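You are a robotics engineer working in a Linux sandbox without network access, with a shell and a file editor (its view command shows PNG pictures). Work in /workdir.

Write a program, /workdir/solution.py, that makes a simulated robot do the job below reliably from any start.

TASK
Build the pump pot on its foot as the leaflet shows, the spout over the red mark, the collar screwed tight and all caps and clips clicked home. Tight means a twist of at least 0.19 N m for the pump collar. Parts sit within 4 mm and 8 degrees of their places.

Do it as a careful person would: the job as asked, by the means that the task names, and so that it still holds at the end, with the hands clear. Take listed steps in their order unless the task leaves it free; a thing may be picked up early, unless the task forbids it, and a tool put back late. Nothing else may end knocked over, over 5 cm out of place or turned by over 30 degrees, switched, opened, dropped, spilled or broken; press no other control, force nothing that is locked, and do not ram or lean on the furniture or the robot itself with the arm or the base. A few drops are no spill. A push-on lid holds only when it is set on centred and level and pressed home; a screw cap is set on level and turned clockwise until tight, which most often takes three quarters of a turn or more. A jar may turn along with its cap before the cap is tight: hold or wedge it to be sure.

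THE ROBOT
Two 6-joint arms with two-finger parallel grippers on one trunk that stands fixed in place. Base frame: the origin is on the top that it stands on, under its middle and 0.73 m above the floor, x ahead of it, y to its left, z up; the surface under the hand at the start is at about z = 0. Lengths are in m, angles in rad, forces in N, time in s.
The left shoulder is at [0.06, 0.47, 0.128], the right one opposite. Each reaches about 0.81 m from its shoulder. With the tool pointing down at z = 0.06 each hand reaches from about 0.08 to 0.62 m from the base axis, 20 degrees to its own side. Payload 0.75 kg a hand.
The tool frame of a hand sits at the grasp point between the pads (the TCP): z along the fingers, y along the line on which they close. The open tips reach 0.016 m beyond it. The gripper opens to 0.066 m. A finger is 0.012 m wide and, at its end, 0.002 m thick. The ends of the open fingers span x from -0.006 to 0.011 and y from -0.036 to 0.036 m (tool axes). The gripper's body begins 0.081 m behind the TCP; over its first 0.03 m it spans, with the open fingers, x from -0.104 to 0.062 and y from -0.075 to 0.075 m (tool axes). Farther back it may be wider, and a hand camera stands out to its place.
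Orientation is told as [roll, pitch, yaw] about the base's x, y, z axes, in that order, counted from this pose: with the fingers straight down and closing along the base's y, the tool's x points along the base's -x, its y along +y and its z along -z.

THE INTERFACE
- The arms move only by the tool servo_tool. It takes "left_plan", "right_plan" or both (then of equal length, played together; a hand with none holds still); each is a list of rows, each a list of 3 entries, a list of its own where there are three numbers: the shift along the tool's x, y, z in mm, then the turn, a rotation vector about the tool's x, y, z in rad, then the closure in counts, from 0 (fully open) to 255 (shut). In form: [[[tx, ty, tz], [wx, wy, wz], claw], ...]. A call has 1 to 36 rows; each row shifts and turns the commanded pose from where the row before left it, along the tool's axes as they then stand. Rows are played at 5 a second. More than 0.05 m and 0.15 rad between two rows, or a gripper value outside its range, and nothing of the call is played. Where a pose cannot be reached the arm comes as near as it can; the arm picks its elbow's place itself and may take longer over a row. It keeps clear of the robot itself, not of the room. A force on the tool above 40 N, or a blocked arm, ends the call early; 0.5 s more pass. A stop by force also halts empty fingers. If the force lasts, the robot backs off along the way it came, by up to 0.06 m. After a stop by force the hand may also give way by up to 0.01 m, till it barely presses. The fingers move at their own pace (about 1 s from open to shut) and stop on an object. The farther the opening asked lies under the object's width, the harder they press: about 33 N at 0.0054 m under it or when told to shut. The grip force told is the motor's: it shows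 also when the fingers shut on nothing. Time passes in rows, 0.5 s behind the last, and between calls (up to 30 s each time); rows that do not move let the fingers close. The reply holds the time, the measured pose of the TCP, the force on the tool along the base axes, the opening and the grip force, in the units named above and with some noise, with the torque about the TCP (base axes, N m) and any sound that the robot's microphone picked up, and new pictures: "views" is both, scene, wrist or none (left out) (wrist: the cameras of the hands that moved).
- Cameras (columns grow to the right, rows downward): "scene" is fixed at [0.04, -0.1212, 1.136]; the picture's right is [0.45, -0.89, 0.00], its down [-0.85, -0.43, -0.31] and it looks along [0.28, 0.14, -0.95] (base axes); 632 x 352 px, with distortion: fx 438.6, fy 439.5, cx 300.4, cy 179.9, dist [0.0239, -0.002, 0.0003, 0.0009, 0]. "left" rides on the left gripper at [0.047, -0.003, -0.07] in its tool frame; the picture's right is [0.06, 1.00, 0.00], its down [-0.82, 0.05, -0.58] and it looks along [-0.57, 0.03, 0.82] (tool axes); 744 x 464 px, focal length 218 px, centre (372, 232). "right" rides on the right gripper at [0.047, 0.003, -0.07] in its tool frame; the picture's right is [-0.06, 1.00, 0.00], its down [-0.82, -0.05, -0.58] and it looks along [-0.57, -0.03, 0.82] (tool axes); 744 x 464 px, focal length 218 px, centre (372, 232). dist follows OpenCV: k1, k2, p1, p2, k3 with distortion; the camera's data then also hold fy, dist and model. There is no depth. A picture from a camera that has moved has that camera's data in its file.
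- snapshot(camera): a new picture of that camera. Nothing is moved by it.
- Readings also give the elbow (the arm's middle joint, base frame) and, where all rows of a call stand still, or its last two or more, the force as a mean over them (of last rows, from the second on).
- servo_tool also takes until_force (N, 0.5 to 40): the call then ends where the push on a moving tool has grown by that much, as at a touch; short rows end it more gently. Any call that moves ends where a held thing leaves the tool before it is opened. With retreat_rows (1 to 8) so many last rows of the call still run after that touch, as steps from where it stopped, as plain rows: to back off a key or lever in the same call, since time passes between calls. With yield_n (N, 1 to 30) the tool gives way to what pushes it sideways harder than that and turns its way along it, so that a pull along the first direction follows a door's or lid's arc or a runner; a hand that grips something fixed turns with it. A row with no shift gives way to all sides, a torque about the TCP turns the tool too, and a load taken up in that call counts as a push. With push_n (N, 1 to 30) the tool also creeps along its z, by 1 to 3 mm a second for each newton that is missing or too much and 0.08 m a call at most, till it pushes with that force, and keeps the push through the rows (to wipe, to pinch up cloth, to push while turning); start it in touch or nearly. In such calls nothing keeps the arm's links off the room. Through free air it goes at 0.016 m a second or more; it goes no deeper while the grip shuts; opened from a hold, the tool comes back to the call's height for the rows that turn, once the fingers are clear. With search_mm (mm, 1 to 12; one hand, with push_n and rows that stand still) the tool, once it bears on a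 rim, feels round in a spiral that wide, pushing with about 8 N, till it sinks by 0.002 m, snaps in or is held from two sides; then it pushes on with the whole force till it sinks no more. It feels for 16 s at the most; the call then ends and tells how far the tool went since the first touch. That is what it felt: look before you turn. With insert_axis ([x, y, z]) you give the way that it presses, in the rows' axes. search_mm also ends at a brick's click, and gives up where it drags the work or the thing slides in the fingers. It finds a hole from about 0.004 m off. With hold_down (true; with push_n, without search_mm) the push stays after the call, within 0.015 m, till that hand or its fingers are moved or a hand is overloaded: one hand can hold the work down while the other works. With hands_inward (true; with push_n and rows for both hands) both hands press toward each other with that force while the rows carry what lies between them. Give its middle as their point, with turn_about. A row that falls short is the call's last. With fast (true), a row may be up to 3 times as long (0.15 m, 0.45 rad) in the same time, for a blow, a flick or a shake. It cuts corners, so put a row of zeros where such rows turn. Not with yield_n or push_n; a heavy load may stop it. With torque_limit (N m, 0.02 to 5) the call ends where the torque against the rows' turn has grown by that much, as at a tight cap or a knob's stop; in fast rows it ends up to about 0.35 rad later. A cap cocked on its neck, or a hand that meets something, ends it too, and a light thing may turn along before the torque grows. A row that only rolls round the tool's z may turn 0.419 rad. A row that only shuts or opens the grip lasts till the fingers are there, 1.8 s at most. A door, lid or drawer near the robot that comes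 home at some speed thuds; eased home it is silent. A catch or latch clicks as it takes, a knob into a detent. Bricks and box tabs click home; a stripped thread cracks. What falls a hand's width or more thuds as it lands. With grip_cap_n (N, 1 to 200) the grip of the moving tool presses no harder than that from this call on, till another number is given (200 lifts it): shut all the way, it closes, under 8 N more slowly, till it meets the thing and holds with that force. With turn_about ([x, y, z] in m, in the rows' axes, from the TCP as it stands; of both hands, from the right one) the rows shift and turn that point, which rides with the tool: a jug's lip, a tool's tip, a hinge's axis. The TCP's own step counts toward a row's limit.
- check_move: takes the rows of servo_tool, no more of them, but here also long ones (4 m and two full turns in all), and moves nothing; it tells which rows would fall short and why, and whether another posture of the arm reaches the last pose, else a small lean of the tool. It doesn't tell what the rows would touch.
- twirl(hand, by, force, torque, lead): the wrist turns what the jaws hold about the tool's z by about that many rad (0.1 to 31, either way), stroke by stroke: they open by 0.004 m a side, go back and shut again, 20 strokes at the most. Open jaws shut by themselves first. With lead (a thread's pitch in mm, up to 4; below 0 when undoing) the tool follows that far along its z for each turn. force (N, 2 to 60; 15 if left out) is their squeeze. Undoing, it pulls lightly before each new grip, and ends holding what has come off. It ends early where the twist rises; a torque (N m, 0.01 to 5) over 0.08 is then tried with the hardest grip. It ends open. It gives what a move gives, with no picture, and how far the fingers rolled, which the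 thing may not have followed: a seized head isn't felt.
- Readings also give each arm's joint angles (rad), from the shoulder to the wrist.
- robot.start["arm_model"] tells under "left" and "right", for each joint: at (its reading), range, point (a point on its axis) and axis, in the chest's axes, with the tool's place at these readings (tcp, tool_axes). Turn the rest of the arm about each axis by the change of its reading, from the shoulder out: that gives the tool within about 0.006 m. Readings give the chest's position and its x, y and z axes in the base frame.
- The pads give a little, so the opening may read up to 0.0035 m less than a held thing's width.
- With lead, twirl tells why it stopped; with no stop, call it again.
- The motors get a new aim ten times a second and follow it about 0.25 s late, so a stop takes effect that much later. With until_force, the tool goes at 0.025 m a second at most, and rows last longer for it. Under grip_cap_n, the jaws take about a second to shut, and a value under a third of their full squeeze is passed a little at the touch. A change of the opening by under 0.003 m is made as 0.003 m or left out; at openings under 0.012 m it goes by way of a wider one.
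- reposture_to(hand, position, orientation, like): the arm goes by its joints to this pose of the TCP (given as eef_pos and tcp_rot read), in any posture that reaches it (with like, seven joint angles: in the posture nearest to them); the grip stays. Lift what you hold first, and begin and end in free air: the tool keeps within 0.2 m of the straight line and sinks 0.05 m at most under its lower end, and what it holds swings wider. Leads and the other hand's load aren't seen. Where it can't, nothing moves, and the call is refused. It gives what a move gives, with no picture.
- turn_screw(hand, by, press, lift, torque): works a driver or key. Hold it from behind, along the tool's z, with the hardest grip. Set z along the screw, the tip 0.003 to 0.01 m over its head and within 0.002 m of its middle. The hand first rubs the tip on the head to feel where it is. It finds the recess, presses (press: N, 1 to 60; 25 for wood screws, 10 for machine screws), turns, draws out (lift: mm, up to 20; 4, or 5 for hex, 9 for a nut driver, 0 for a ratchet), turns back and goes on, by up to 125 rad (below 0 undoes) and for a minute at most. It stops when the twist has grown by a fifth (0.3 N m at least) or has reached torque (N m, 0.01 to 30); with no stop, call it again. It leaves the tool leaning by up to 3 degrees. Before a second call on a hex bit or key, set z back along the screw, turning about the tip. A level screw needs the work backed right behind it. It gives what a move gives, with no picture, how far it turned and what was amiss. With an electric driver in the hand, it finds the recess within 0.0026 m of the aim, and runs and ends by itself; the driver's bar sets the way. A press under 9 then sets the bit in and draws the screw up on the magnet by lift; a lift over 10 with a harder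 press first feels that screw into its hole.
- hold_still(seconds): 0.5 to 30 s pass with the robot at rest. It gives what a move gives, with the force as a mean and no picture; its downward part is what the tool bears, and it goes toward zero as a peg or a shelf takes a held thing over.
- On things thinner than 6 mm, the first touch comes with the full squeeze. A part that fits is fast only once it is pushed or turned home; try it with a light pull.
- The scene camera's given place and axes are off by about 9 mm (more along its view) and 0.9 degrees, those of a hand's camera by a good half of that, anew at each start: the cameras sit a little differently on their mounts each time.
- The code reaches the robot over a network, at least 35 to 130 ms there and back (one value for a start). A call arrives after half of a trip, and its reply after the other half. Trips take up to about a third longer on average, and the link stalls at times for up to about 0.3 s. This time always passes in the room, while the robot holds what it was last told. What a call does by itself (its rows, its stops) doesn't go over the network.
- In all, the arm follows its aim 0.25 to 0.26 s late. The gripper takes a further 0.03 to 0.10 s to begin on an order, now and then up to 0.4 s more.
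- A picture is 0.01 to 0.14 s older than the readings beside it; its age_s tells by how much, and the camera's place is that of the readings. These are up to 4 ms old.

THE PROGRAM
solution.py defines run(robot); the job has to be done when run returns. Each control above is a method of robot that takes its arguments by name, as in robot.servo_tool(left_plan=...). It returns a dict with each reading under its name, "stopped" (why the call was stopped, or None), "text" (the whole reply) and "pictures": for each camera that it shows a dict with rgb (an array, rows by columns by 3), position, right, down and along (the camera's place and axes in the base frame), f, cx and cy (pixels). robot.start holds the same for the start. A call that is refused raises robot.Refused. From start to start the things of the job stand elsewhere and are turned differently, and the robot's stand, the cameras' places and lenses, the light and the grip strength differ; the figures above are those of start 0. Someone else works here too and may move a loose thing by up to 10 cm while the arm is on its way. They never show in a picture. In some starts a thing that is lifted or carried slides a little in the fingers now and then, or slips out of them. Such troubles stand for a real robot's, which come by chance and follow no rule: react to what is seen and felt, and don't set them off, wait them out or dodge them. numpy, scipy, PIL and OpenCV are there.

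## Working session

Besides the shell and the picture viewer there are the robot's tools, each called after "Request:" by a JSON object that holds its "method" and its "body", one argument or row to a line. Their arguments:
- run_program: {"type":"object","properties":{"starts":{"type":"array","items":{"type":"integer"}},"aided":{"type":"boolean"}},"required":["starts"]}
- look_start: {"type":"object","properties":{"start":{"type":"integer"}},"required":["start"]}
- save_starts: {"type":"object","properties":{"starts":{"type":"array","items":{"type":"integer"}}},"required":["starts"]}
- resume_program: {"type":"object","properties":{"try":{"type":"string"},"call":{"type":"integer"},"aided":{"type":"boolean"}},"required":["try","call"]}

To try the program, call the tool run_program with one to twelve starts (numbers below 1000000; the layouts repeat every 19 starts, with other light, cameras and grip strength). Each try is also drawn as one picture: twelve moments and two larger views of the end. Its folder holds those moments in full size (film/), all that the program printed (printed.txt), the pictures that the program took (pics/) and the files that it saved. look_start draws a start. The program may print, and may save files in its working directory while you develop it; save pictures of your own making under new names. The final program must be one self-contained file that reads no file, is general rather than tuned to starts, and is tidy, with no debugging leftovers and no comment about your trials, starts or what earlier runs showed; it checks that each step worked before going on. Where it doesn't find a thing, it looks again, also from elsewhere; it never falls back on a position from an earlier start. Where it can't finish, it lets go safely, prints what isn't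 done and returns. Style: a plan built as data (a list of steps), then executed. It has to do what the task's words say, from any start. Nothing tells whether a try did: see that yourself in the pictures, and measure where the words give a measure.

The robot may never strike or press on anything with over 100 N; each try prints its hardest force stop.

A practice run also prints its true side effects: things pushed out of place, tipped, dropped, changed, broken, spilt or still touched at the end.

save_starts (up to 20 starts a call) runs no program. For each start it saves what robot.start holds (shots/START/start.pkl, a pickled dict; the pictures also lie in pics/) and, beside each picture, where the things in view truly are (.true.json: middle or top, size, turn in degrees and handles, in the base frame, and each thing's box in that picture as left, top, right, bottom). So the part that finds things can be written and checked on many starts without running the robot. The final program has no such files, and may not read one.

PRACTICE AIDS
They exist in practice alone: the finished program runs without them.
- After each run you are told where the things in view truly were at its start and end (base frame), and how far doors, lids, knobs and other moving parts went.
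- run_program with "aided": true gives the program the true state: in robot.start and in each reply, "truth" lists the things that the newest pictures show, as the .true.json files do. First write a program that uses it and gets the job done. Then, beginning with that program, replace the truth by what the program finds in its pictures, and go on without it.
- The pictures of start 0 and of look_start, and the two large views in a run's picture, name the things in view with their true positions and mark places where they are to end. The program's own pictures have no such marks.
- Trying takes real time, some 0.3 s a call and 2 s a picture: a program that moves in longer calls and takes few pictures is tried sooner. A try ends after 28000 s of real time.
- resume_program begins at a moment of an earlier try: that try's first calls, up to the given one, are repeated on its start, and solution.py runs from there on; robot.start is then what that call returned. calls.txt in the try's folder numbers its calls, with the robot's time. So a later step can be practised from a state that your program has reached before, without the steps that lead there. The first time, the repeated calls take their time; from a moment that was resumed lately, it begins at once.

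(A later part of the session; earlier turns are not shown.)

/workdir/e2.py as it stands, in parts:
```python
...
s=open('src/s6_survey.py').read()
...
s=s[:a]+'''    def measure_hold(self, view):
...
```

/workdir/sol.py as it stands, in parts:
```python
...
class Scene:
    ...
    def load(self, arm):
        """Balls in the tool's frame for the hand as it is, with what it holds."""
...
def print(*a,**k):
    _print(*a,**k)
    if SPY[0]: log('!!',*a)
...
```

Request:
{"method": "run_program", "body": {
  "starts": [114,115,116,117,118,119,120,121,122,123,124,125],
  "aided": false
}}

```text
start 114: the program ran to its end; ended at 996 s after 609 calls; force stops 0; side effects: none; picture: runs/042_start114/film.png
truly, at the start (base frame, m): turntable foot middle [0.263, 0.023, 0.016], turned -89.0 degrees; ball ring middle [0.125, 0.324, 0.004], turned 134.0 degrees; bottom pan middle [0.254, 0.352, 0.014], turned -90.0 degrees; liner seat middle [0.114, 0.044, 0.012], turned -155.0 degrees; wide glass liner middle [0.387, 0.287, 0.067], turned -78.0 degrees; trim band middle [0.219, 0.515, 0.008], turned -18.0 degrees; neck seal middle [0.149, -0.074, 0.004], turned -174.0 degrees; riser tube middle [0.458, -0.214, 0.015], turned 38.0 degrees; pump bellows middle [0.277, -0.085, 0.014], turned 171.0 degrees; pump spring middle [0.312, -0.395, 0.014], turned -89.0 degrees; push plate middle [0.152, -0.173, 0.014], turned -179.0 degrees; pivot cap middle [0.288, 0.161, 0.008], turned 64.0 degrees; steel jacket middle [0.401, 0.467, 0.054], turned -97.0 degrees; pot shoulder middle [0.255, -0.194, 0.041], turned -88.0 degrees; pouring spout middle [0.269, 0.231, 0.007], turned -138.0 degrees; pump collar middle [0.261, -0.329, 0.011], turned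 -74.0 degrees
truly, at the end (base frame, m): turntable foot middle [0.263, 0.023, 0.016], turned -89.0 degrees; bottom pan middle [0.254, 0.352, 0.014], turned -90.0 degrees; liner seat middle [0.114, 0.044, 0.012], turned -155.0 degrees; wide glass liner middle [0.387, 0.287, 0.067], turned -78.0 degrees; trim band middle [0.219, 0.515, 0.008], turned -18.0 degrees; neck seal middle [0.149, -0.074, 0.004], turned -174.0 degrees; riser tube middle [0.458, -0.214, 0.015], turned 38.0 degrees; pump bellows middle [0.277, -0.085, 0.014], turned 171.0 degrees; pump spring middle [0.312, -0.395, 0.014], turned -89.0 degrees; push plate middle [0.152, -0.173, 0.014], turned -179.0 degrees; pivot cap middle [0.288, 0.161, 0.008], turned 64.0 degrees; steel jacket middle [0.401, 0.467, 0.054], turned -97.0 degrees; pot shoulder middle [0.255, -0.194, 0.041], turned -88.0 degrees; pouring spout middle [0.269, 0.231, 0.007], turned -138.0 degrees; pump collar middle [0.261, -0.329, 0.011], turned -74.0 degrees; press cap middle [0.403, -0.411, 0.007], turned -138.0 degrees
fit ball ring: the ball ring is not where it was
fit ball ring: the ball ring is nowhere to be seen
fit ball ring: the ball ring is nowhere to be seen
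fit ball ring: the ball ring is nowhere to be seen
fit ball ring: the ball ring is nowhere to be seen
fit ball ring: the ball ring is nowhere to be seen
fit ball ring: the ball ring is nowhere to be seen
fit ball ring: the ball ring is nowhere to be seen
fit ball ring: the ball ring is nowhere to be seen
Not done: fit ball ring, fit bottom pan, fit pivot cap, fit liner seat, fit glass liner, fit steel jacket, press steel jacket, fit trim band, fit neck seal, fit shoulder, fit riser tube, measure shoulder, fit spout, fit bellows, fit spring, fit push plate, fit collar, screw collar, fit press cap, measure shoulder, fit handle, align handle

start 115: the program ran to its end; ended at 1779 s after 1431 calls; force stops 0; side effects: none; picture: runs/042_start115/film.png
truly, at the start (base frame, m): turntable foot middle [0.312, 0.067, 0.016], turned -81.0 degrees; ball ring middle [0.159, 0.042, 0.004], turned 76.0 degrees; bottom pan middle [0.147, 0.313, 0.014], turned 157.0 degrees; liner seat middle [0.18, 0.169, 0.012], turned -67.0 degrees; wide glass liner middle [0.363, 0.23, 0.067], turned 179.0 degrees; trim band middle [0.22, 0.516, 0.008], turned 157.0 degrees; neck seal middle [0.166, -0.097, 0.004], turned -69.0 degrees; riser tube middle [0.48, -0.088, 0.017], turned -19.0 degrees; pump bellows middle [0.413, -0.241, 0.014], turned 139.0 degrees; pump spring middle [0.368, -0.056, 0.014], turned 47.0 degrees; push plate middle [0.32, -0.233, 0.014], turned -126.0 degrees; pivot cap middle [0.287, 0.368, 0.008], turned -79.0 degrees; steel jacket middle [0.409, 0.377, 0.054], turned 125.0 degrees; pot shoulder middle [0.229, -0.375, 0.041], turned 137.0 degrees; pouring spout middle [0.07, -0.072, 0.007], turned 136.0 degrees; pump collar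 middle [0.253, -0.111, 0.011], turned -92.0 degrees
truly, at the end (base frame, m): turntable foot middle [0.313, 0.068, 0.016], turned -81.0 degrees; bottom pan middle [0.319, 0.07, 0.03], turned 74.0 degrees; trim band middle [0.318, 0.069, 0.052], turned -126.0 degrees; steel jacket middle [0.319, 0.07, 0.085], turned 43.0 degrees; pot shoulder middle [0.319, 0.07, 0.181], turned -81.0 degrees; pouring spout middle [0.263, 0.061, 0.174], turned -82.0 degrees; pump collar middle [0.319, 0.07, 0.223], turned -67.0 degrees; press cap middle [0.318, 0.069, 0.243], turned 42.0 degrees; carrying handle middle [0.319, 0.07, 0.228], turned -81.0 degrees; cracked liner middle [0.368, -0.63, 0.069], turned -90.0 degrees; bottom cup middle [0.308, -0.77, 0.155], turned -90.0 degrees; lidless vacuum jug middle [0.398, 0.767, 0.121], turned -172.0 degrees; one-cup jug middle [0.308, -0.791, 0.072], turned -90.0 degrees; taped badge box middle [0.673, -0.42, 0.035], turned -96.0 degrees; leaflet middle [0.567, -0.82, 0.243], turned -90.0 degrees; taped gasket set box middle [0.678, 0.52, 0.035], turned -87.0 degrees
fit trim band: the left hand is empty
The pump pot is built.

start 116: the program ran to its end; ended at 1905 s after 1477 calls; force stops 0; side effects: none; picture: runs/042_start116/film.png
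truly, at the start (base frame, m): turntable foot middle [0.253, 0.091, 0.016], turned -14.0 degrees; ball ring middle [0.096, 0.085, 0.004], turned -63.0 degrees; bottom pan middle [0.222, 0.259, 0.014], turned -98.0 degrees; liner seat middle [0.032, 0.206, 0.012], turned 31.0 degrees; wide glass liner middle [0.381, 0.257, 0.067], turned -98.0 degrees; trim band middle [0.254, 0.464, 0.008], turned -134.0 degrees; neck seal middle [0.463, -0.248, 0.004], turned -78.0 degrees; riser tube middle [0.177, -0.102, 0.015], turned -110.0 degrees; pump bellows middle [0.302, -0.107, 0.014], turned 80.0 degrees; pump spring middle [0.474, -0.144, 0.014], turned -83.0 degrees; push plate middle [0.25, -0.431, 0.014], turned 167.0 degrees; pivot cap middle [0.342, -0.186, 0.008], turned -104.0 degrees; steel jacket middle [0.457, 0.411, 0.054], turned 66.0 degrees; pot shoulder middle [0.24, -0.255, 0.041], turned 169.0 degrees; pouring spout middle [0.075, -0.252, 0.007], turned -42.0 degrees; pump collar middle [0.372, -0.344, 0.011], turned 158.0 degrees
truly, at the end (base frame, m): turntable foot middle [0.253, 0.092, 0.016], turned -13.0 degrees; bottom pan middle [0.254, 0.099, 0.03], turned -154.0 degrees; trim band middle [0.254, 0.098, 0.052], turned -118.0 degrees; steel jacket middle [0.254, 0.099, 0.085], turned 74.0 degrees; pot shoulder middle [0.254, 0.099, 0.181], turned -12.0 degrees; pouring spout middle [0.242, 0.043, 0.174], turned -12.0 degrees; pump collar middle [0.254, 0.099, 0.223], turned -109.0 degrees; press cap middle [0.254, 0.098, 0.243], turned -146.0 degrees; carrying handle middle [0.254, 0.099, 0.228], turned -12.0 degrees; lidless vacuum jug middle [0.348, 0.717, 0.121], turned -172.0 degrees; cracked liner middle [0.318, -0.68, 0.069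], turned -90.0 degrees; taped badge box middle [0.623, -0.47, 0.035], turned -96.0 degrees; taped gasket set box middle [0.628, 0.47, 0.035], turned -87.0 degrees; taped rivet box middle [0.633, 0.32, 0.035], turned -94.0 degrees; taped washer box middle [0.633, -0.32, 0.035], turned -88.0 degrees; one-cup jug middle [0.258, -0.841, 0.072], turned -90.0 degrees
fit glass liner: the glass liner is not where it was
fit shoulder: something near the shoulder has been moved
The pump pot is built.

start 117: the program ran to its end; ended at 1694 s after 1364 calls; force stops 0; side effects: none; picture: runs/042_start117/film.png
truly, at the start (base frame, m): turntable foot middle [0.345, 0.061, 0.016], turned -87.0 degrees; ball ring middle [0.132, -0.036, 0.004], turned -100.0 degrees; bottom pan middle [0.199, 0.188, 0.014], turned -2.0 degrees; liner seat middle [0.215, 0.059, 0.012], turned -136.0 degrees; wide glass liner middle [0.446, 0.241, 0.067], turned 134.0 degrees; trim band middle [0.264, 0.556, 0.008], turned 96.0 degrees; neck seal middle [0.321, -0.063, 0.004], turned 169.0 degrees; riser tube middle [0.462, -0.164, 0.015], turned 148.0 degrees; pump bellows middle [0.403, -0.247, 0.014], turned -74.0 degrees; pump spring middle [0.162, -0.235, 0.014], turned 26.0 degrees; push plate middle [0.24, -0.314, 0.014], turned 94.0 degrees; pivot cap middle [0.299, 0.157, 0.008], turned 128.0 degrees; steel jacket middle [0.436, 0.397, 0.054], turned -110.0 degrees; pot shoulder middle [0.262, -0.201, 0.041], turned -95.0 degrees; pouring spout middle [0.349, -0.326, 0.007], turned -180.0 degrees; pump collar middle [0.542, -0.311, 0.011], turned 34.0 degrees
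truly, at the end (base frame, m): turntable foot middle [0.347, 0.061, 0.016], turned -87.0 degrees; bottom pan middle [0.353, 0.061, 0.03], turned -47.0 degrees; trim band middle [0.352, 0.061, 0.052], turned -98.0 degrees; steel jacket middle [0.353, 0.061, 0.085], turned -161.0 degrees; pot shoulder middle [0.353, 0.061, 0.181], turned -88.0 degrees; pouring spout middle [0.296, 0.059, 0.174], turned -87.0 degrees; pump collar middle [0.353, 0.061, 0.223], turned 92.0 degrees; press cap middle [0.353, 0.061, 0.243], turned 48.0 degrees; carrying handle middle [0.353, 0.061, 0.228], turned -88.0 degrees; cracked liner middle [0.368, -0.63, 0.069], turned -90.0 degrees; bottom cup middle [0.308, -0.77, 0.155], turned -90.0 degrees; lidless vacuum jug middle [0.398, 0.767, 0.121], turned -172.0 degrees; one-cup jug middle [0.308, -0.791, 0.072], turned -90.0 degrees; leaflet middle [0.567, -0.82, 0.243], turned -90.0 degrees; taped badge box middle [0.673, -0.42, 0.035], turned -96.0 degrees; taped gasket set box middle [0.678, 0.52, 0.035], turned -87.0 degrees
fit collar: the collar is not where it was
The pump pot is built.

start 118: the program ran to its end; ended at 1790 s after 1494 calls; force stops 0; side effects: none; picture: runs/042_start118/film.png
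truly, at the start (base frame, m): turntable foot middle [0.306, 0.064, 0.016], turned -171.0 degrees; ball ring middle [0.27, 0.192, 0.004], turned -87.0 degrees; bottom pan middle [0.096, 0.285, 0.014], turned -43.0 degrees; liner seat middle [0.493, 0.198, 0.012], turned -4.0 degrees; wide glass liner middle [0.469, 0.305, 0.067], turned 161.0 degrees; trim band middle [0.281, 0.494, 0.008], turned -92.0 degrees; neck seal middle [0.525, -0.314, 0.004], turned -39.0 degrees; riser tube middle [0.52, -0.195, 0.015], turned 101.0 degrees; pump bellows middle [0.365, -0.227, 0.014], turned -162.0 degrees; pump spring middle [0.278, -0.293, 0.014], turned -44.0 degrees; push plate middle [0.421, -0.412, 0.014], turned -93.0 degrees; pivot cap middle [0.302, 0.303, 0.008], turned 48.0 degrees; steel jacket middle [0.46, 0.48, 0.054], turned -97.0 degrees; pot shoulder middle [0.301, -0.105, 0.041], turned -94.0 degrees; pouring spout middle [0.36, 0.225, 0.007], turned 112.0 degrees; pump collar middle [0.22, -0.223, 0.011], turned -78.0 degrees
truly, at the end (base frame, m): turntable foot middle [0.308, 0.064, 0.016], turned -172.0 degrees; bottom pan middle [0.309, 0.058, 0.03], turned 54.0 degrees; trim band middle [0.309, 0.057, 0.052], turned -58.0 degrees; steel jacket middle [0.309, 0.058, 0.085], turned 69.0 degrees; pot shoulder middle [0.309, 0.058, 0.181], turned -172.0 degrees; pouring spout middle [0.301, 0.114, 0.174], turned -171.0 degrees; pump collar middle [0.309, 0.058, 0.223], turned 35.0 degrees; press cap middle [0.31, 0.057, 0.243], turned -125.0 degrees; carrying handle middle [0.309, 0.058, 0.228], turned 9.0 degrees; cracked liner middle [0.368, -0.63, 0.069], turned -90.0 degrees; bottom cup middle [0.308, -0.77, 0.155], turned -90.0 degrees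; lidless vacuum jug middle [0.398, 0.767, 0.121], turned -172.0 degrees; one-cup jug middle [0.308, -0.791, 0.072], turned -90.0 degrees; leaflet middle [0.567, -0.82, 0.243], turned -90.0 degrees; taped badge box middle [0.673, -0.42, 0.035], turned -96.0 degrees; taped gasket set box middle [0.678, 0.52, 0.035], turned -87.0 degrees
fit steel jacket: the steel jacket is not where it was
The pump pot is built.

start 119: the program ran to its end; ended at 1749 s after 1420 calls; force stops 0; side effects: none; picture: runs/042_start119/film.png
truly, at the start (base frame, m): turntable foot middle [0.309, 0.025, 0.016], turned -92.0 degrees; ball ring middle [0.22, 0.17, 0.004], turned 3.0 degrees; bottom pan middle [0.169, 0.311, 0.014], turned 89.0 degrees; liner seat middle [0.4, 0.352, 0.012], turned -81.0 degrees; wide glass liner middle [0.421, 0.222, 0.067], turned 96.0 degrees; trim band middle [0.234, 0.492, 0.008], turned -71.0 degrees; neck seal middle [0.149, 0.064, 0.004], turned -104.0 degrees; riser tube middle [0.118, -0.217, 0.015], turned 143.0 degrees; pump bellows middle [0.237, -0.371, 0.014], turned 59.0 degrees; pump spring middle [0.319, -0.3, 0.014], turned 126.0 degrees; push plate middle [0.132, -0.088, 0.014], turned -39.0 degrees; pivot cap middle [0.362, -0.087, 0.008], turned -172.0 degrees; steel jacket middle [0.506, 0.464, 0.054], turned 4.0 degrees; pot shoulder middle [0.242, -0.197, 0.041], turned -89.0 degrees; pouring spout middle [0.553, -0.21, 0.007], turned -149.0 degrees; pump collar middle [0.401, -0.472, 0.011], turned -65.0 degrees
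truly, at the end (base frame, m): turntable foot middle [0.312, 0.026, 0.016], turned -92.0 degrees; bottom pan middle [0.318, 0.025, 0.03], turned -1.0 degrees; trim band middle [0.319, 0.025, 0.052], turned 3.0 degrees; riser tube middle [0.319, 0.025, 0.119], turned 24.0 degrees; pump bellows middle [0.318, 0.024, 0.2], turned -66.0 degrees; steel jacket middle [0.318, 0.025, 0.085], turned 45.0 degrees; pot shoulder middle [0.318, 0.025, 0.181], turned -92.0 degrees; pouring spout middle [0.261, 0.027, 0.174], turned -93.0 degrees; pump collar middle [0.318, 0.025, 0.223], turned 83.0 degrees; press cap middle [0.319, 0.025, 0.243], turned -138.0 degrees; carrying handle middle [0.318, 0.025, 0.228], turned -92.0 degrees; cracked liner middle [0.368, -0.63, 0.069], turned -90.0 degrees; bottom cup middle [0.308, -0.77, 0.155], turned -90.0 degrees; lidless vacuum jug middle [0.398, 0.767, 0.121], turned -172.0 degrees; one-cup jug middle [0.308, -0.791, 0.072], turned -90.0 degrees; taped badge box middle [0.673, -0.42, 0.035], turned -96.0 degrees
The pump pot is built.

start 120: the program ran to its end; ended at 1794 s after 1397 calls; force stops 0; side effects: none; picture: runs/042_start120/film.png
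truly, at the start (base frame, m): turntable foot middle [0.317, 0.06, 0.016], turned -90.0 degrees; ball ring middle [0.137, 0.059, 0.004], turned -48.0 degrees; bottom pan middle [0.293, 0.31, 0.014], turned -90.0 degrees; liner seat middle [0.302, 0.194, 0.012], turned 154.0 degrees; wide glass liner middle [0.456, 0.262, 0.067], turned -13.0 degrees; trim band middle [0.263, 0.457, 0.008], turned 180.0 degrees; neck seal middle [0.32, -0.086, 0.004], turned -144.0 degrees; riser tube middle [0.133, -0.227, 0.015], turned 138.0 degrees; pump bellows middle [0.52, -0.215, 0.014], turned -57.0 degrees; pump spring middle [0.313, -0.276, 0.014], turned 145.0 degrees; push plate middle [0.32, -0.176, 0.014], turned -129.0 degrees; pivot cap middle [0.186, 0.24, 0.008], turned 52.0 degrees; steel jacket middle [0.481, 0.478, 0.054], turned -42.0 degrees; pot shoulder middle [0.449, -0.461, 0.041], turned -140.0 degrees; pouring spout middle [0.217, -0.216, 0.007], turned 78.0 degrees; pump collar middle [0.494, -0.318, 0.011], turned 153.0 degrees
truly, at the end (base frame, m): turntable foot middle [0.318, 0.06, 0.016], turned -90.0 degrees; bottom pan middle [0.324, 0.06, 0.03], turned -62.0 degrees; trim band middle [0.324, 0.06, 0.052], turned -124.0 degrees; steel jacket middle [0.324, 0.06, 0.085], turned 118.0 degrees; pot shoulder middle [0.323, 0.06, 0.181], turned -91.0 degrees; pouring spout middle [0.266, 0.061, 0.174], turned -91.0 degrees; pump collar middle [0.323, 0.06, 0.223], turned -112.0 degrees; press cap middle [0.324, 0.061, 0.243], turned -137.0 degrees; carrying handle middle [0.323, 0.06, 0.228], turned -91.0 degrees; cracked liner middle [0.368, -0.63, 0.069], turned -90.0 degrees; bottom cup middle [0.308, -0.77, 0.155], turned -90.0 degrees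; lidless vacuum jug middle [0.398, 0.767, 0.121], turned -172.0 degrees; one-cup jug middle [0.308, -0.791, 0.072], turned -90.0 degrees; taped badge box middle [0.673, -0.42, 0.035], turned -96.0 degrees; leaflet middle [0.567, -0.82, 0.243], turned -90.0 degrees; taped gasket set box middle [0.678, 0.52, 0.035], turned -87.0 degrees
fit ball ring: the ball ring is not where it was
fit collar: the collar does not sit right in the hand
The pump pot is built.

start 121: the program ran to its end; ended at 1985 s after 1656 calls; force stops 0; side effects: none; picture: runs/042_start121/film.png
truly, at the start (base frame, m): turntable foot middle [0.344, 0.195, 0.016], turned 76.0 degrees; ball ring middle [0.161, 0.215, 0.004], turned 123.0 degrees; bottom pan middle [0.292, 0.386, 0.014], turned 93.0 degrees; liner seat middle [0.477, 0.298, 0.012], turned -1.0 degrees; wide glass liner middle [0.455, 0.433, 0.067], turned 147.0 degrees; trim band middle [0.139, 0.631, 0.008], turned 74.0 degrees; neck seal middle [0.132, -0.281, 0.004], turned -40.0 degrees; riser tube middle [0.38, -0.143, 0.015], turned -170.0 degrees; pump bellows middle [0.355, -0.21, 0.014], turned 141.0 degrees; pump spring middle [0.482, -0.183, 0.014], turned -43.0 degrees; push plate middle [0.449, -0.062, 0.014], turned -29.0 degrees; pivot cap middle [0.092, 0.181, 0.008], turned -143.0 degrees; steel jacket middle [0.488, 0.577, 0.054], turned -104.0 degrees; pot shoulder middle [0.178, -0.037, 0.041], turned -160.0 degrees; pouring spout middle [0.186, 0.082, 0.007], turned -79.0 degrees; pump collar middle [0.317, -0.337, 0.011], turned 75.0 degrees
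truly, at the end (base frame, m): turntable foot middle [0.346, 0.194, 0.016], turned 78.0 degrees; bottom pan middle [0.339, 0.195, 0.03], turned 22.0 degrees; trim band middle [0.339, 0.194, 0.052], turned -115.0 degrees; steel jacket middle [0.339, 0.195, 0.085], turned 117.0 degrees; pot shoulder middle [0.339, 0.195, 0.181], turned 79.0 degrees; pouring spout middle [0.395, 0.184, 0.174], turned 78.0 degrees; pump collar middle [0.339, 0.195, 0.223], turned 154.0 degrees; press cap middle [0.34, 0.195, 0.243], turned -83.0 degrees; carrying handle middle [0.339, 0.195, 0.228], turned -102.0 degrees; cracked liner middle [0.368, -0.53, 0.069], turned -90.0 degrees; bottom cup middle [0.308, -0.67, 0.155], turned -90.0 degrees; one-cup jug middle [0.308, -0.691, 0.072], turned -90.0 degrees; leaflet middle [0.567, -0.72, 0.243], turned -90.0 degrees; handle rest middle [0.459, 0.185, 0.018], turned -88.0 degrees; leaflet middle [0.638, 0.171, 0.263], turned -89.0 degrees; taped rivet box middle [0.683, 0.47, 0.035], turned -94.0 degrees
fit neck seal: the neck seal does not sit in its place
The pump pot is built.

start 122: the program ran to its end; ended at 2460 s after 2099 calls; force stops 0; side effects: none; picture: runs/042_start122/film.png
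truly, at the start (base frame, m): turntable foot middle [0.349, -0.03, 0.016], turned -1.0 degrees; ball ring middle [0.204, 0.101, 0.004], turned -93.0 degrees; bottom pan middle [0.222, 0.222, 0.014], turned -98.0 degrees; liner seat middle [0.4, 0.093, 0.012], turned -89.0 degrees; wide glass liner middle [0.44, 0.211, 0.067], turned -81.0 degrees; trim band middle [0.248, 0.42, 0.008], turned -77.0 degrees; neck seal middle [0.128, 0.01, 0.004], turned -81.0 degrees; riser tube middle [0.472, -0.215, 0.014], turned 108.0 degrees; pump bellows middle [0.587, -0.344, 0.014], turned -119.0 degrees; pump spring middle [0.548, -0.482, 0.014], turned 163.0 degrees; push plate middle [0.208, -0.077, 0.014], turned -45.0 degrees; pivot cap middle [0.243, 0.007, 0.008], turned 139.0 degrees; steel jacket middle [0.442, 0.367, 0.054], turned -170.0 degrees; pot shoulder middle [0.126, -0.256, 0.041], turned -3.0 degrees; pouring spout middle [0.261, -0.406, 0.007], turned -144.0 degrees; pump collar middle [0.306, -0.289, 0.011], turned 57.0 degrees
truly, at the end (base frame, m): turntable foot middle [0.349, -0.031, 0.016], turned -2.0 degrees; bottom pan middle [0.35, -0.026, 0.03], turned 172.0 degrees; trim band middle [0.35, -0.025, 0.052], turned 74.0 degrees; steel jacket middle [0.35, -0.026, 0.085], turned 72.0 degrees; pot shoulder middle [0.35, -0.026, 0.181], turned -1.0 degrees; pouring spout middle [0.349, -0.083, 0.174], turned -2.0 degrees; pump collar middle [0.35, -0.026, 0.223], turned -168.0 degrees; press cap middle [0.35, -0.026, 0.243], turned -108.0 degrees; carrying handle middle [0.35, -0.026, 0.228], turned 180.0 degrees; lidless vacuum jug middle [0.398, 0.667, 0.121], turned -172.0 degrees; cracked liner middle [0.368, -0.73, 0.069], turned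 -90.0 degrees; screw-in jug base middle [0.166, 0.66, 0.014], turned 120.0 degrees; taped badge box middle [0.673, -0.52, 0.035], turned -96.0 degrees; tube stand middle [0.455, -0.17, 0.035], turned 97.0 degrees; taped gasket set box middle [0.678, 0.42, 0.035], turned -87.0 degrees; taped washer box middle [0.683, -0.37, 0.035], turned -88.0 degrees
fit shoulder: the shoulder is not where it was
screw collar: the collar does not get tight
The pump pot is built.

start 123: the program ran to its end; ended at 1723 s after 1381 calls; force stops 0; side effects: none; picture: runs/042_start123/film.png
truly, at the start (base frame, m): turntable foot middle [0.295, 0.113, 0.016], turned -93.0 degrees; ball ring middle [0.222, 0.235, 0.004], turned 62.0 degrees; bottom pan middle [0.243, 0.36, 0.014], turned -90.0 degrees; liner seat middle [0.408, 0.243, 0.012], turned -93.0 degrees; wide glass liner middle [0.388, 0.352, 0.067], turned -81.0 degrees; trim band middle [0.228, 0.529, 0.008], turned -117.0 degrees; neck seal middle [0.128, 0.042, 0.004], turned 121.0 degrees; riser tube middle [0.348, 0.244, 0.014], turned -108.0 degrees; pump bellows middle [0.076, -0.316, 0.014], turned 170.0 degrees; pump spring middle [0.313, -0.324, 0.014], turned 42.0 degrees; push plate middle [0.444, -0.149, 0.014], turned 101.0 degrees; pivot cap middle [0.115, 0.286, 0.008], turned -34.0 degrees; steel jacket middle [0.443, 0.516, 0.054], turned 88.0 degrees; pot shoulder middle [0.254, -0.187, 0.041], turned -105.0 degrees; pouring spout middle [0.097, -0.208, 0.007], turned 77.0 degrees; pump collar middle [0.409, -0.265, 0.011], turned -156.0 degrees
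truly, at the end (base frame, m): turntable foot middle [0.296, 0.114, 0.016], turned -93.0 degrees; bottom pan middle [0.302, 0.114, 0.03], turned -154.0 degrees; trim band middle [0.302, 0.114, 0.052], turned -92.0 degrees; steel jacket middle [0.302, 0.114, 0.085], turned -159.0 degrees; pot shoulder middle [0.302, 0.114, 0.181], turned -95.0 degrees; pouring spout middle [0.246, 0.119, 0.174], turned -96.0 degrees; pump collar middle [0.302, 0.114, 0.223], turned -101.0 degrees; press cap middle [0.302, 0.113, 0.243], turned 24.0 degrees; carrying handle middle [0.302, 0.114, 0.228], turned -96.0 degrees; cracked liner middle [0.318, -0.58, 0.069], turned -90.0 degrees; bottom cup middle [0.258, -0.72, 0.155], turned -90.0 degrees; one-cup jug middle [0.258, -0.741, 0.072], turned -90.0 degrees; leaflet middle [0.517, -0.77, 0.243], turned -90.0 degrees; lidless vacuum jug middle [0.348, 0.817, 0.121], turned -172.0 degrees; taped badge box middle [0.623, -0.37, 0.035], turned -96.0 degrees; taped rivet box middle [0.633, 0.42, 0.035], turned -94.0 degrees
The pump pot is built.

start 124: the program ran to its end; ended at 1892 s after 1421 calls; force stops 0; side effects: none; picture: runs/042_start124/film.png
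truly, at the start (base frame, m): turntable foot middle [0.316, 0.006, 0.016], turned -88.0 degrees; ball ring middle [0.13, -0.043, 0.004], turned 58.0 degrees; bottom pan middle [0.293, 0.26, 0.014], turned -90.0 degrees; liner seat middle [0.31, 0.127, 0.012], turned -47.0 degrees; wide glass liner middle [0.447, 0.231, 0.067], turned -120.0 degrees; trim band middle [0.285, 0.422, 0.008], turned -105.0 degrees; neck seal middle [0.125, -0.341, 0.004], turned 124.0 degrees; riser tube middle [0.146, -0.058, 0.017], turned 59.0 degrees; pump bellows middle [0.458, -0.393, 0.014], turned 107.0 degrees; pump spring middle [0.518, -0.29, 0.014], turned 5.0 degrees; push plate middle [0.363, -0.113, 0.014], turned -113.0 degrees; pivot cap middle [0.145, 0.293, 0.008], turned -84.0 degrees; steel jacket middle [0.457, 0.386, 0.054], turned -97.0 degrees; pot shoulder middle [0.3, -0.245, 0.041], turned -101.0 degrees; pouring spout middle [0.239, 0.13, 0.007], turned -47.0 degrees; pump collar middle [0.145, -0.193, 0.011], turned 92.0 degrees
truly, at the end (base frame, m): turntable foot middle [0.317, 0.01, 0.016], turned -89.0 degrees; bottom pan middle [0.324, 0.011, 0.03], turned -165.0 degrees; trim band middle [0.324, 0.011, 0.052], turned 91.0 degrees; riser tube middle [0.324, 0.011, 0.119], turned 108.0 degrees; steel jacket middle [0.324, 0.011, 0.085], turned 164.0 degrees; pot shoulder middle [0.324, 0.011, 0.181], turned -90.0 degrees; pouring spout middle [0.267, 0.011, 0.174], turned -90.0 degrees; pump collar middle [0.323, 0.011, 0.223], turned -28.0 degrees; press cap middle [0.323, 0.01, 0.243], turned 142.0 degrees; carrying handle middle [0.323, 0.011, 0.228], turned -89.0 degrees; cracked liner middle [0.368, -0.68, 0.069], turned -90.0 degrees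; lidless vacuum jug middle [0.398, 0.717, 0.121], turned -172.0 degrees; bottom cup middle [0.308, -0.82, 0.155], turned -90.0 degrees; screw-in jug base middle [0.166, 0.71, 0.014], turned 120.0 degrees; one-cup jug middle [0.308, -0.841, 0.072], turned -90.0 degrees; taped badge box middle [0.673, -0.47, 0.035], turned -96.0 degrees
fit bottom pan: the bottom pan is not where it was
The pump pot is built.

start 125: the program ran to its end; ended at 1859 s after 1439 calls; force stops 0; side effects: none; picture: runs/042_start125/film.png
truly, at the start (base frame, m): turntable foot middle [0.343, -0.028, 0.016], turned -77.0 degrees; ball ring middle [0.192, -0.006, 0.004], turned 68.0 degrees; bottom pan middle [0.259, 0.173, 0.014], turned -83.0 degrees; liner seat middle [0.505, 0.155, 0.012], turned 1.0 degrees; wide glass liner middle [0.398, 0.245, 0.067], turned -94.0 degrees; trim band middle [0.225, 0.385, 0.008], turned -92.0 degrees; neck seal middle [0.358, -0.155, 0.004], turned 81.0 degrees; riser tube middle [0.21, -0.168, 0.015], turned 73.0 degrees; pump bellows middle [0.235, -0.451, 0.014], turned -56.0 degrees; pump spring middle [0.371, -0.274, 0.014], turned -42.0 degrees; push plate middle [0.57, -0.47, 0.014], turned 83.0 degrees; pivot cap middle [0.416, 0.104, 0.008], turned 78.0 degrees; steel jacket middle [0.547, 0.275, 0.054], turned 173.0 degrees; pot shoulder middle [0.21, -0.288, 0.041], turned -4.0 degrees; pouring spout middle [0.43, -0.385, 0.007], turned -174.0 degrees; pump collar middle [0.447, -0.29, 0.011], turned -82.0 degrees
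truly, at the end (base frame, m): turntable foot middle [0.344, -0.029, 0.016], turned -77.0 degrees; bottom pan middle [0.35, -0.028, 0.03], turned -174.0 degrees; trim band middle [0.351, -0.028, 0.052], turned 42.0 degrees; steel jacket middle [0.35, -0.028, 0.085], turned -78.0 degrees; pot shoulder middle [0.35, -0.028, 0.181], turned -77.0 degrees; pouring spout middle [0.294, -0.04, 0.174], turned -78.0 degrees; pump collar middle [0.35, -0.028, 0.223], turned -9.0 degrees; press cap middle [0.351, -0.027, 0.243], turned -42.0 degrees; carrying handle middle [0.35, -0.028, 0.228], turned -78.0 degrees; lidless vacuum jug middle [0.398, 0.667, 0.121], turned -172.0 degrees; cracked liner middle [0.368, -0.73, 0.069], turned -90.0 degrees; taped badge box middle [0.673, -0.52, 0.035], turned -96.0 degrees; tube stand middle [0.448, -0.175, 0.035], turned 90.0 degrees; bottom cup middle [0.308, -0.87, 0.155], turned -90.0 degrees; taped gasket set box middle [0.678, 0.42, 0.035], turned -87.0 degrees; taped washer box middle [0.683, -0.37, 0.035], turned -88.0 degrees
The pump pot is built.
```

```bash
cd /workdir; ls runs/042_start114 runs/042_start114/film; ls runs/042_start114/pics | wc -l; sed -n 1,5p runs/042_start114/calls.txt | cut -c1-300; ls runs/042_start114/pics/*.png | sed -n 1,45p | xargs -n1 basename | tr '\n' ' '; for n in 114 115 116 117 118 119 120 121 122 123 124 125; do stat -c '%n %y' runs/042_start$n/film.png; ls -t --full-time runs/042_start$n/pics | tail -1 | cut -c30-70; done
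```

```text
runs/042_start114:
calls.txt
film
film.png
pics
printed.txt
solution.py

runs/042_start114/film:
00_0s.png
01_35s.png
02_59s.png
03_92s.png
04_171s.png
05_239s.png
06_297s.png
07_422s.png
08_587s.png
09_767s.png
10_853s.png
11_996s.png
412
1 0.1 s check_move
2 3.9 s servo_tool
3 4.0 s check_move
4 6.8 s servo_tool
5 7.7 s servo_tool
000_left.png 000_right.png 000_scene.png 006_left.png 009_left.png 013_left.png 017_left.png 020_left.png 025_left.png 028_left.png 032_left.png 036_left.png 039_left.png 043_right.png 047_right.png 051_right.png 055_right.png 058_right.png 063_right.png 066_right.png 070_right.png 074_right.png 077_right.png 083_left.png 089_left.png 093_left.png 098_left.png 101_left.png 105_left.png 108_left.png 112_left.png 115_left.png 119_left.png 122_left.png 125_left.png 129_left.png 132_left.png 135_right.png 139_right.png 142_right.png 146_right.png 149_right.png 153_right.png 156_right.png 159_right.png runs/042_start114/film.png 1970-01-01 00:00:00.000000000 +0000
33 1970-01-01 00:00:00.000000000 +0000 66
runs/042_start115/film.png 1970-01-01 00:00:00.000000000 +0000
10 1970-01-01 00:00:00.000000000 +0000 99
runs/042_start116/film.png 1970-01-01 00:00:00.000000000 +0000
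63 1970-01-01 00:00:00.000000000 +0000 99
runs/042_start117/film.png 1970-01-01 00:00:00.000000000 +0000
55 1970-01-01 00:00:00.000000000 +0000 99
runs/042_start118/film.png 1970-01-01 00:00:00.000000000 +0000
88 1970-01-01 00:00:00.000000000 +0000 99
runs/042_start119/film.png 1970-01-01 00:00:00.000000000 +0000
82 1970-01-01 00:00:00.000000000 +0000 99
runs/042_start120/film.png 1970-01-01 00:00:00.000000000 +0000
67 1970-01-01 00:00:00.000000000 +0000 98
runs/042_start121/film.png 1970-01-01 00:00:00.000000000 +0000
44 1970-01-01 00:00:00.000000000 +0000 99
runs/042_start122/film.png 1970-01-01 00:00:00.000000000 +0000
73 1970-01-01 00:00:00.000000000 +0000 99
runs/042_start123/film.png 1970-01-01 00:00:00.000000000 +0000
42 1970-01-01 00:00:00.000000000 +0000 99
runs/042_start124/film.png 1970-01-01 00:00:00.000000000 +0000
19 1970-01-01 00:00:00.000000000 +0000 98
runs/042_start125/film.png 1970-01-01 00:00:00.000000000 +0000
34 1970-01-01 00:00:00.000000000 +0000 98
```

View /workdir/runs/042_start114/film.png

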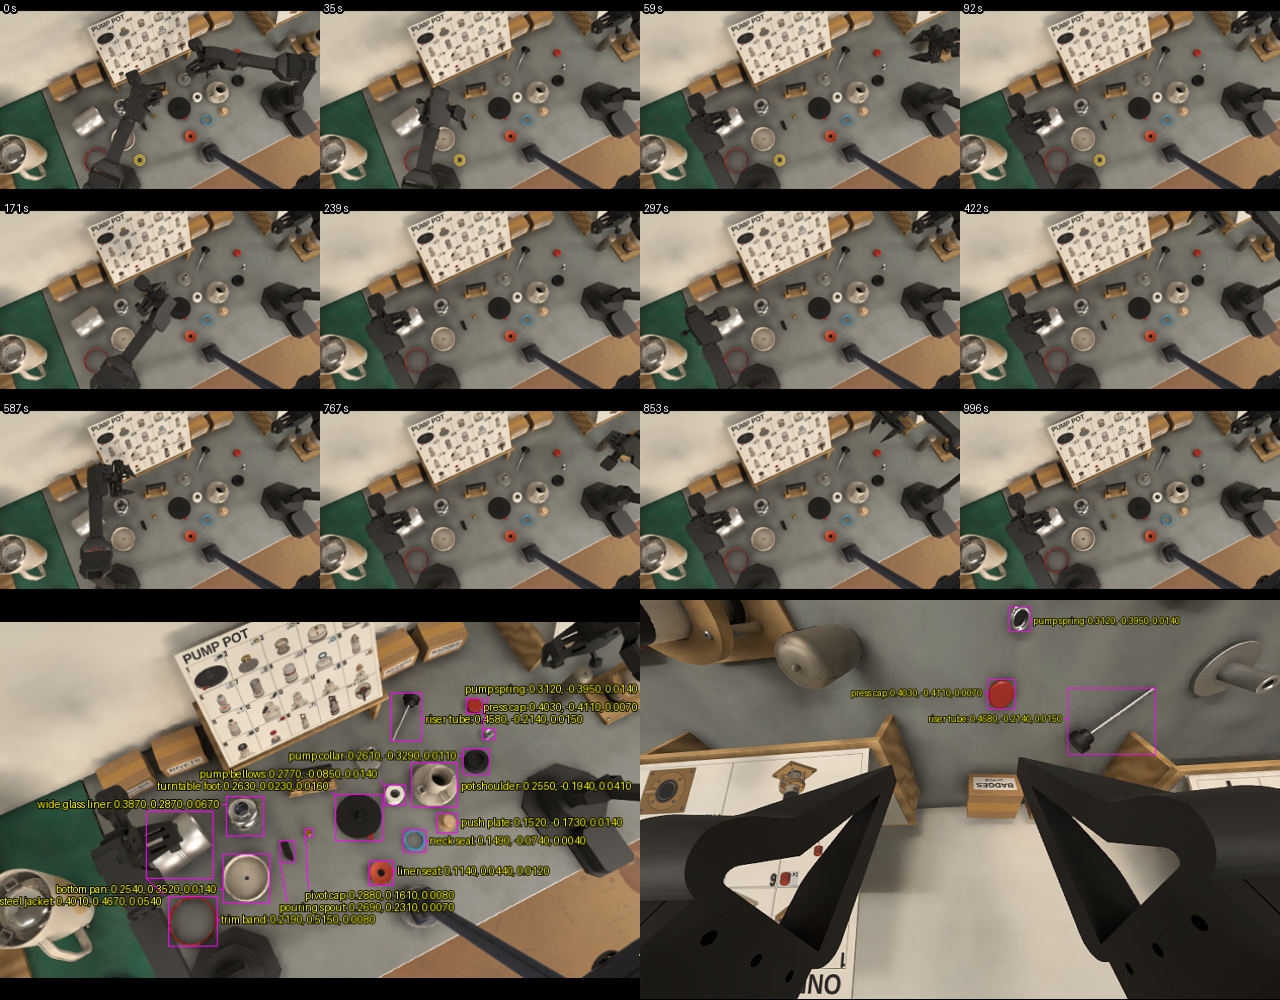

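```bash
cd /workdir && sed -n 76,104p runs/042_start114/calls.txt | tr '\n' ';' | cut -c1-1200; python - <<'E'
import cv2,numpy as np
d='runs/042_start114/'
ims=[cv2.resize(cv2.imread(d+'pics/%s.png'%n),(620,387)) for n in ('083_left','089_left','093_left','098_left')]
a=np.vstack([np.hstack(ims[:2]),np.hstack(ims[2:])])
f=[cv2.resize(cv2.imread(d+'film/'+n),(620,345)) for n in ('03_92s.png','04_171s.png')]
cv2.imwrite('v/a.png',np.vstack([a,np.hstack(f)]))
E
```

```text
76 150.8 s servo_tool;77 151.8 s servo_tool;78 152.6 s servo_tool;79 153.4 s check_move;80 158.6 s servo_tool;81 159.4 s servo_tool;82 159.5 s check_move;83 161.7 s servo_tool;84 162.6 s servo_tool;85 162.7 s check_move;86 165.9 s servo_tool;87 166.7 s servo_tool;88 166.9 s check_move;89 170.9 s servo_tool;90 171.7 s servo_tool;91 171.9 s check_move;92 175.1 s servo_tool;93 175.9 s servo_tool;94 176.1 s check_move;95 181.8 s servo_tool;96 182.6 s servo_tool;97 182.7 s check_move;98 186.3 s servo_tool;99 187.1 s servo_tool;100 187.3 s check_move;101 190.1 s servo_tool;102 190.9 s servo_tool;103 191.1 s check_move;104 193.7 s servo_tool;
```

View /workdir/v/a.png

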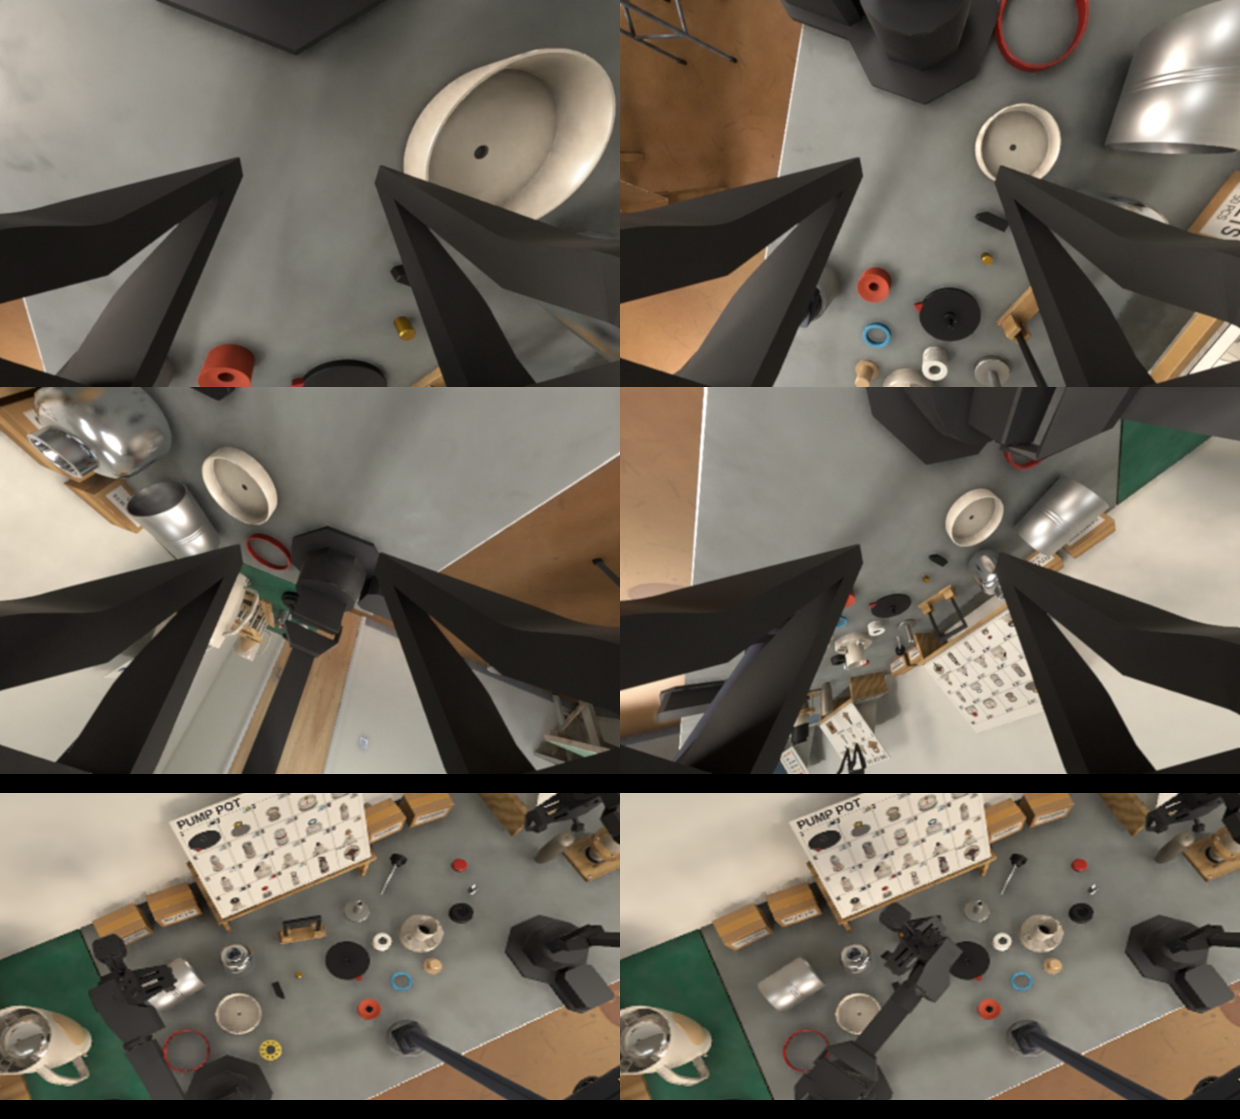

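```bash
cd /workdir && python - <<'E'
import cv2,numpy as np,glob,json
d='runs/042_start114/pics/'
res=[]
for f in sorted(glob.glob(d+'*.png')):
    im=cv2.imread(f);h=cv2.cvtColor(im,cv2.COLOR_BGR2HSV)
    m=((h[...,0]>=22)&(h[...,0]<=32)&(h[...,1]>110)&(h[...,2]>70)).astype('uint8')
    n,l,s,c=cv2.connectedComponentsWithStats(m)
    if n>1:
        k=1+s[1:,4].argmax();res.append((f.split('/')[-1],int(s[k,4]),c[k]))
print([(a,b) for a,b,c in res if int(a[:3])<83][:12])
late=sorted([r for r in res if int(r[0][:3])>=83],key=lambda r:-r[1])[:16]
print([(a,b) for a,b,c in late])
T=[]
for a,b,c in late:
    im=cv2.copyMakeBorder(cv2.imread(d+a),60,60,60,60,0);x,y=c.astype(int)
    t=cv2.resize(im[y:y+120,x:x+120],(150,150));cv2.putText(t,a[:-4],(2,12),0,.4,(0,0,255));T.append(t)
cv2.imwrite('v/a.png',np.vstack([np.hstack(T[:8]),np.hstack(T[8:16])]))
j=json.load(open(glob.glob('runs/042_start121/pics/1*_left.json')[0]));print({k:(v if len(str(v))<120 else '...') for k,v in j.items()})
ims=[]
for n in range(115,126):
    im=cv2.imread('runs/042_start%d/film.png'%n);fs=sorted(glob.glob('runs/042_start%d/film/*.png'%n));t=cv2.resize(cv2.imread(fs[-1]),(474,264));cv2.putText(t,str(n),(4,20),0,.7,(0,0,255),2);ims.append(t)
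ims.append(ims[0]*0)
cv2.imwrite('v/b.png',np.vstack([np.hstack(ims[k:k+3]) for k in range(0,12,3)]))
E
```

```text
[('000_left.png', 1), ('000_right.png', 50), ('000_scene.png', 317), ('006_left.png', 1429), ('009_left.png', 1175), ('013_left.png', 126), ('017_left.png', 28), ('020_left.png', 1812), ('025_left.png', 3), ('028_left.png', 549), ('032_left.png', 367), ('036_left.png', 23)]
[('323_left.png', 594), ('249_left.png', 407), ('584_right.png', 123), ('269_left.png', 122), ('467_left.png', 106), ('616_left.png', 103), ('457_left.png', 94), ('575_right.png', 88), ('412_left.png', 83), ('492_left.png', 75), ('278_left.png', 66), ('132_left.png', 65), ('531_left.png', 56), ('149_right.png', 50), ('326_left.png', 48), ('473_left.png', 46)]
{'position': [0.0814, 0.2244, 0.1116], 'right': [0.9789, 0.2022, -0.0294], 'down': [0.1824, -0.7998, 0.5719], 'along': [0.0922, -0.5651, -0.8198], 'f': 217.9, 'cx': 372.0, 'cy': 232.0, 'age_s': 0.033}
```

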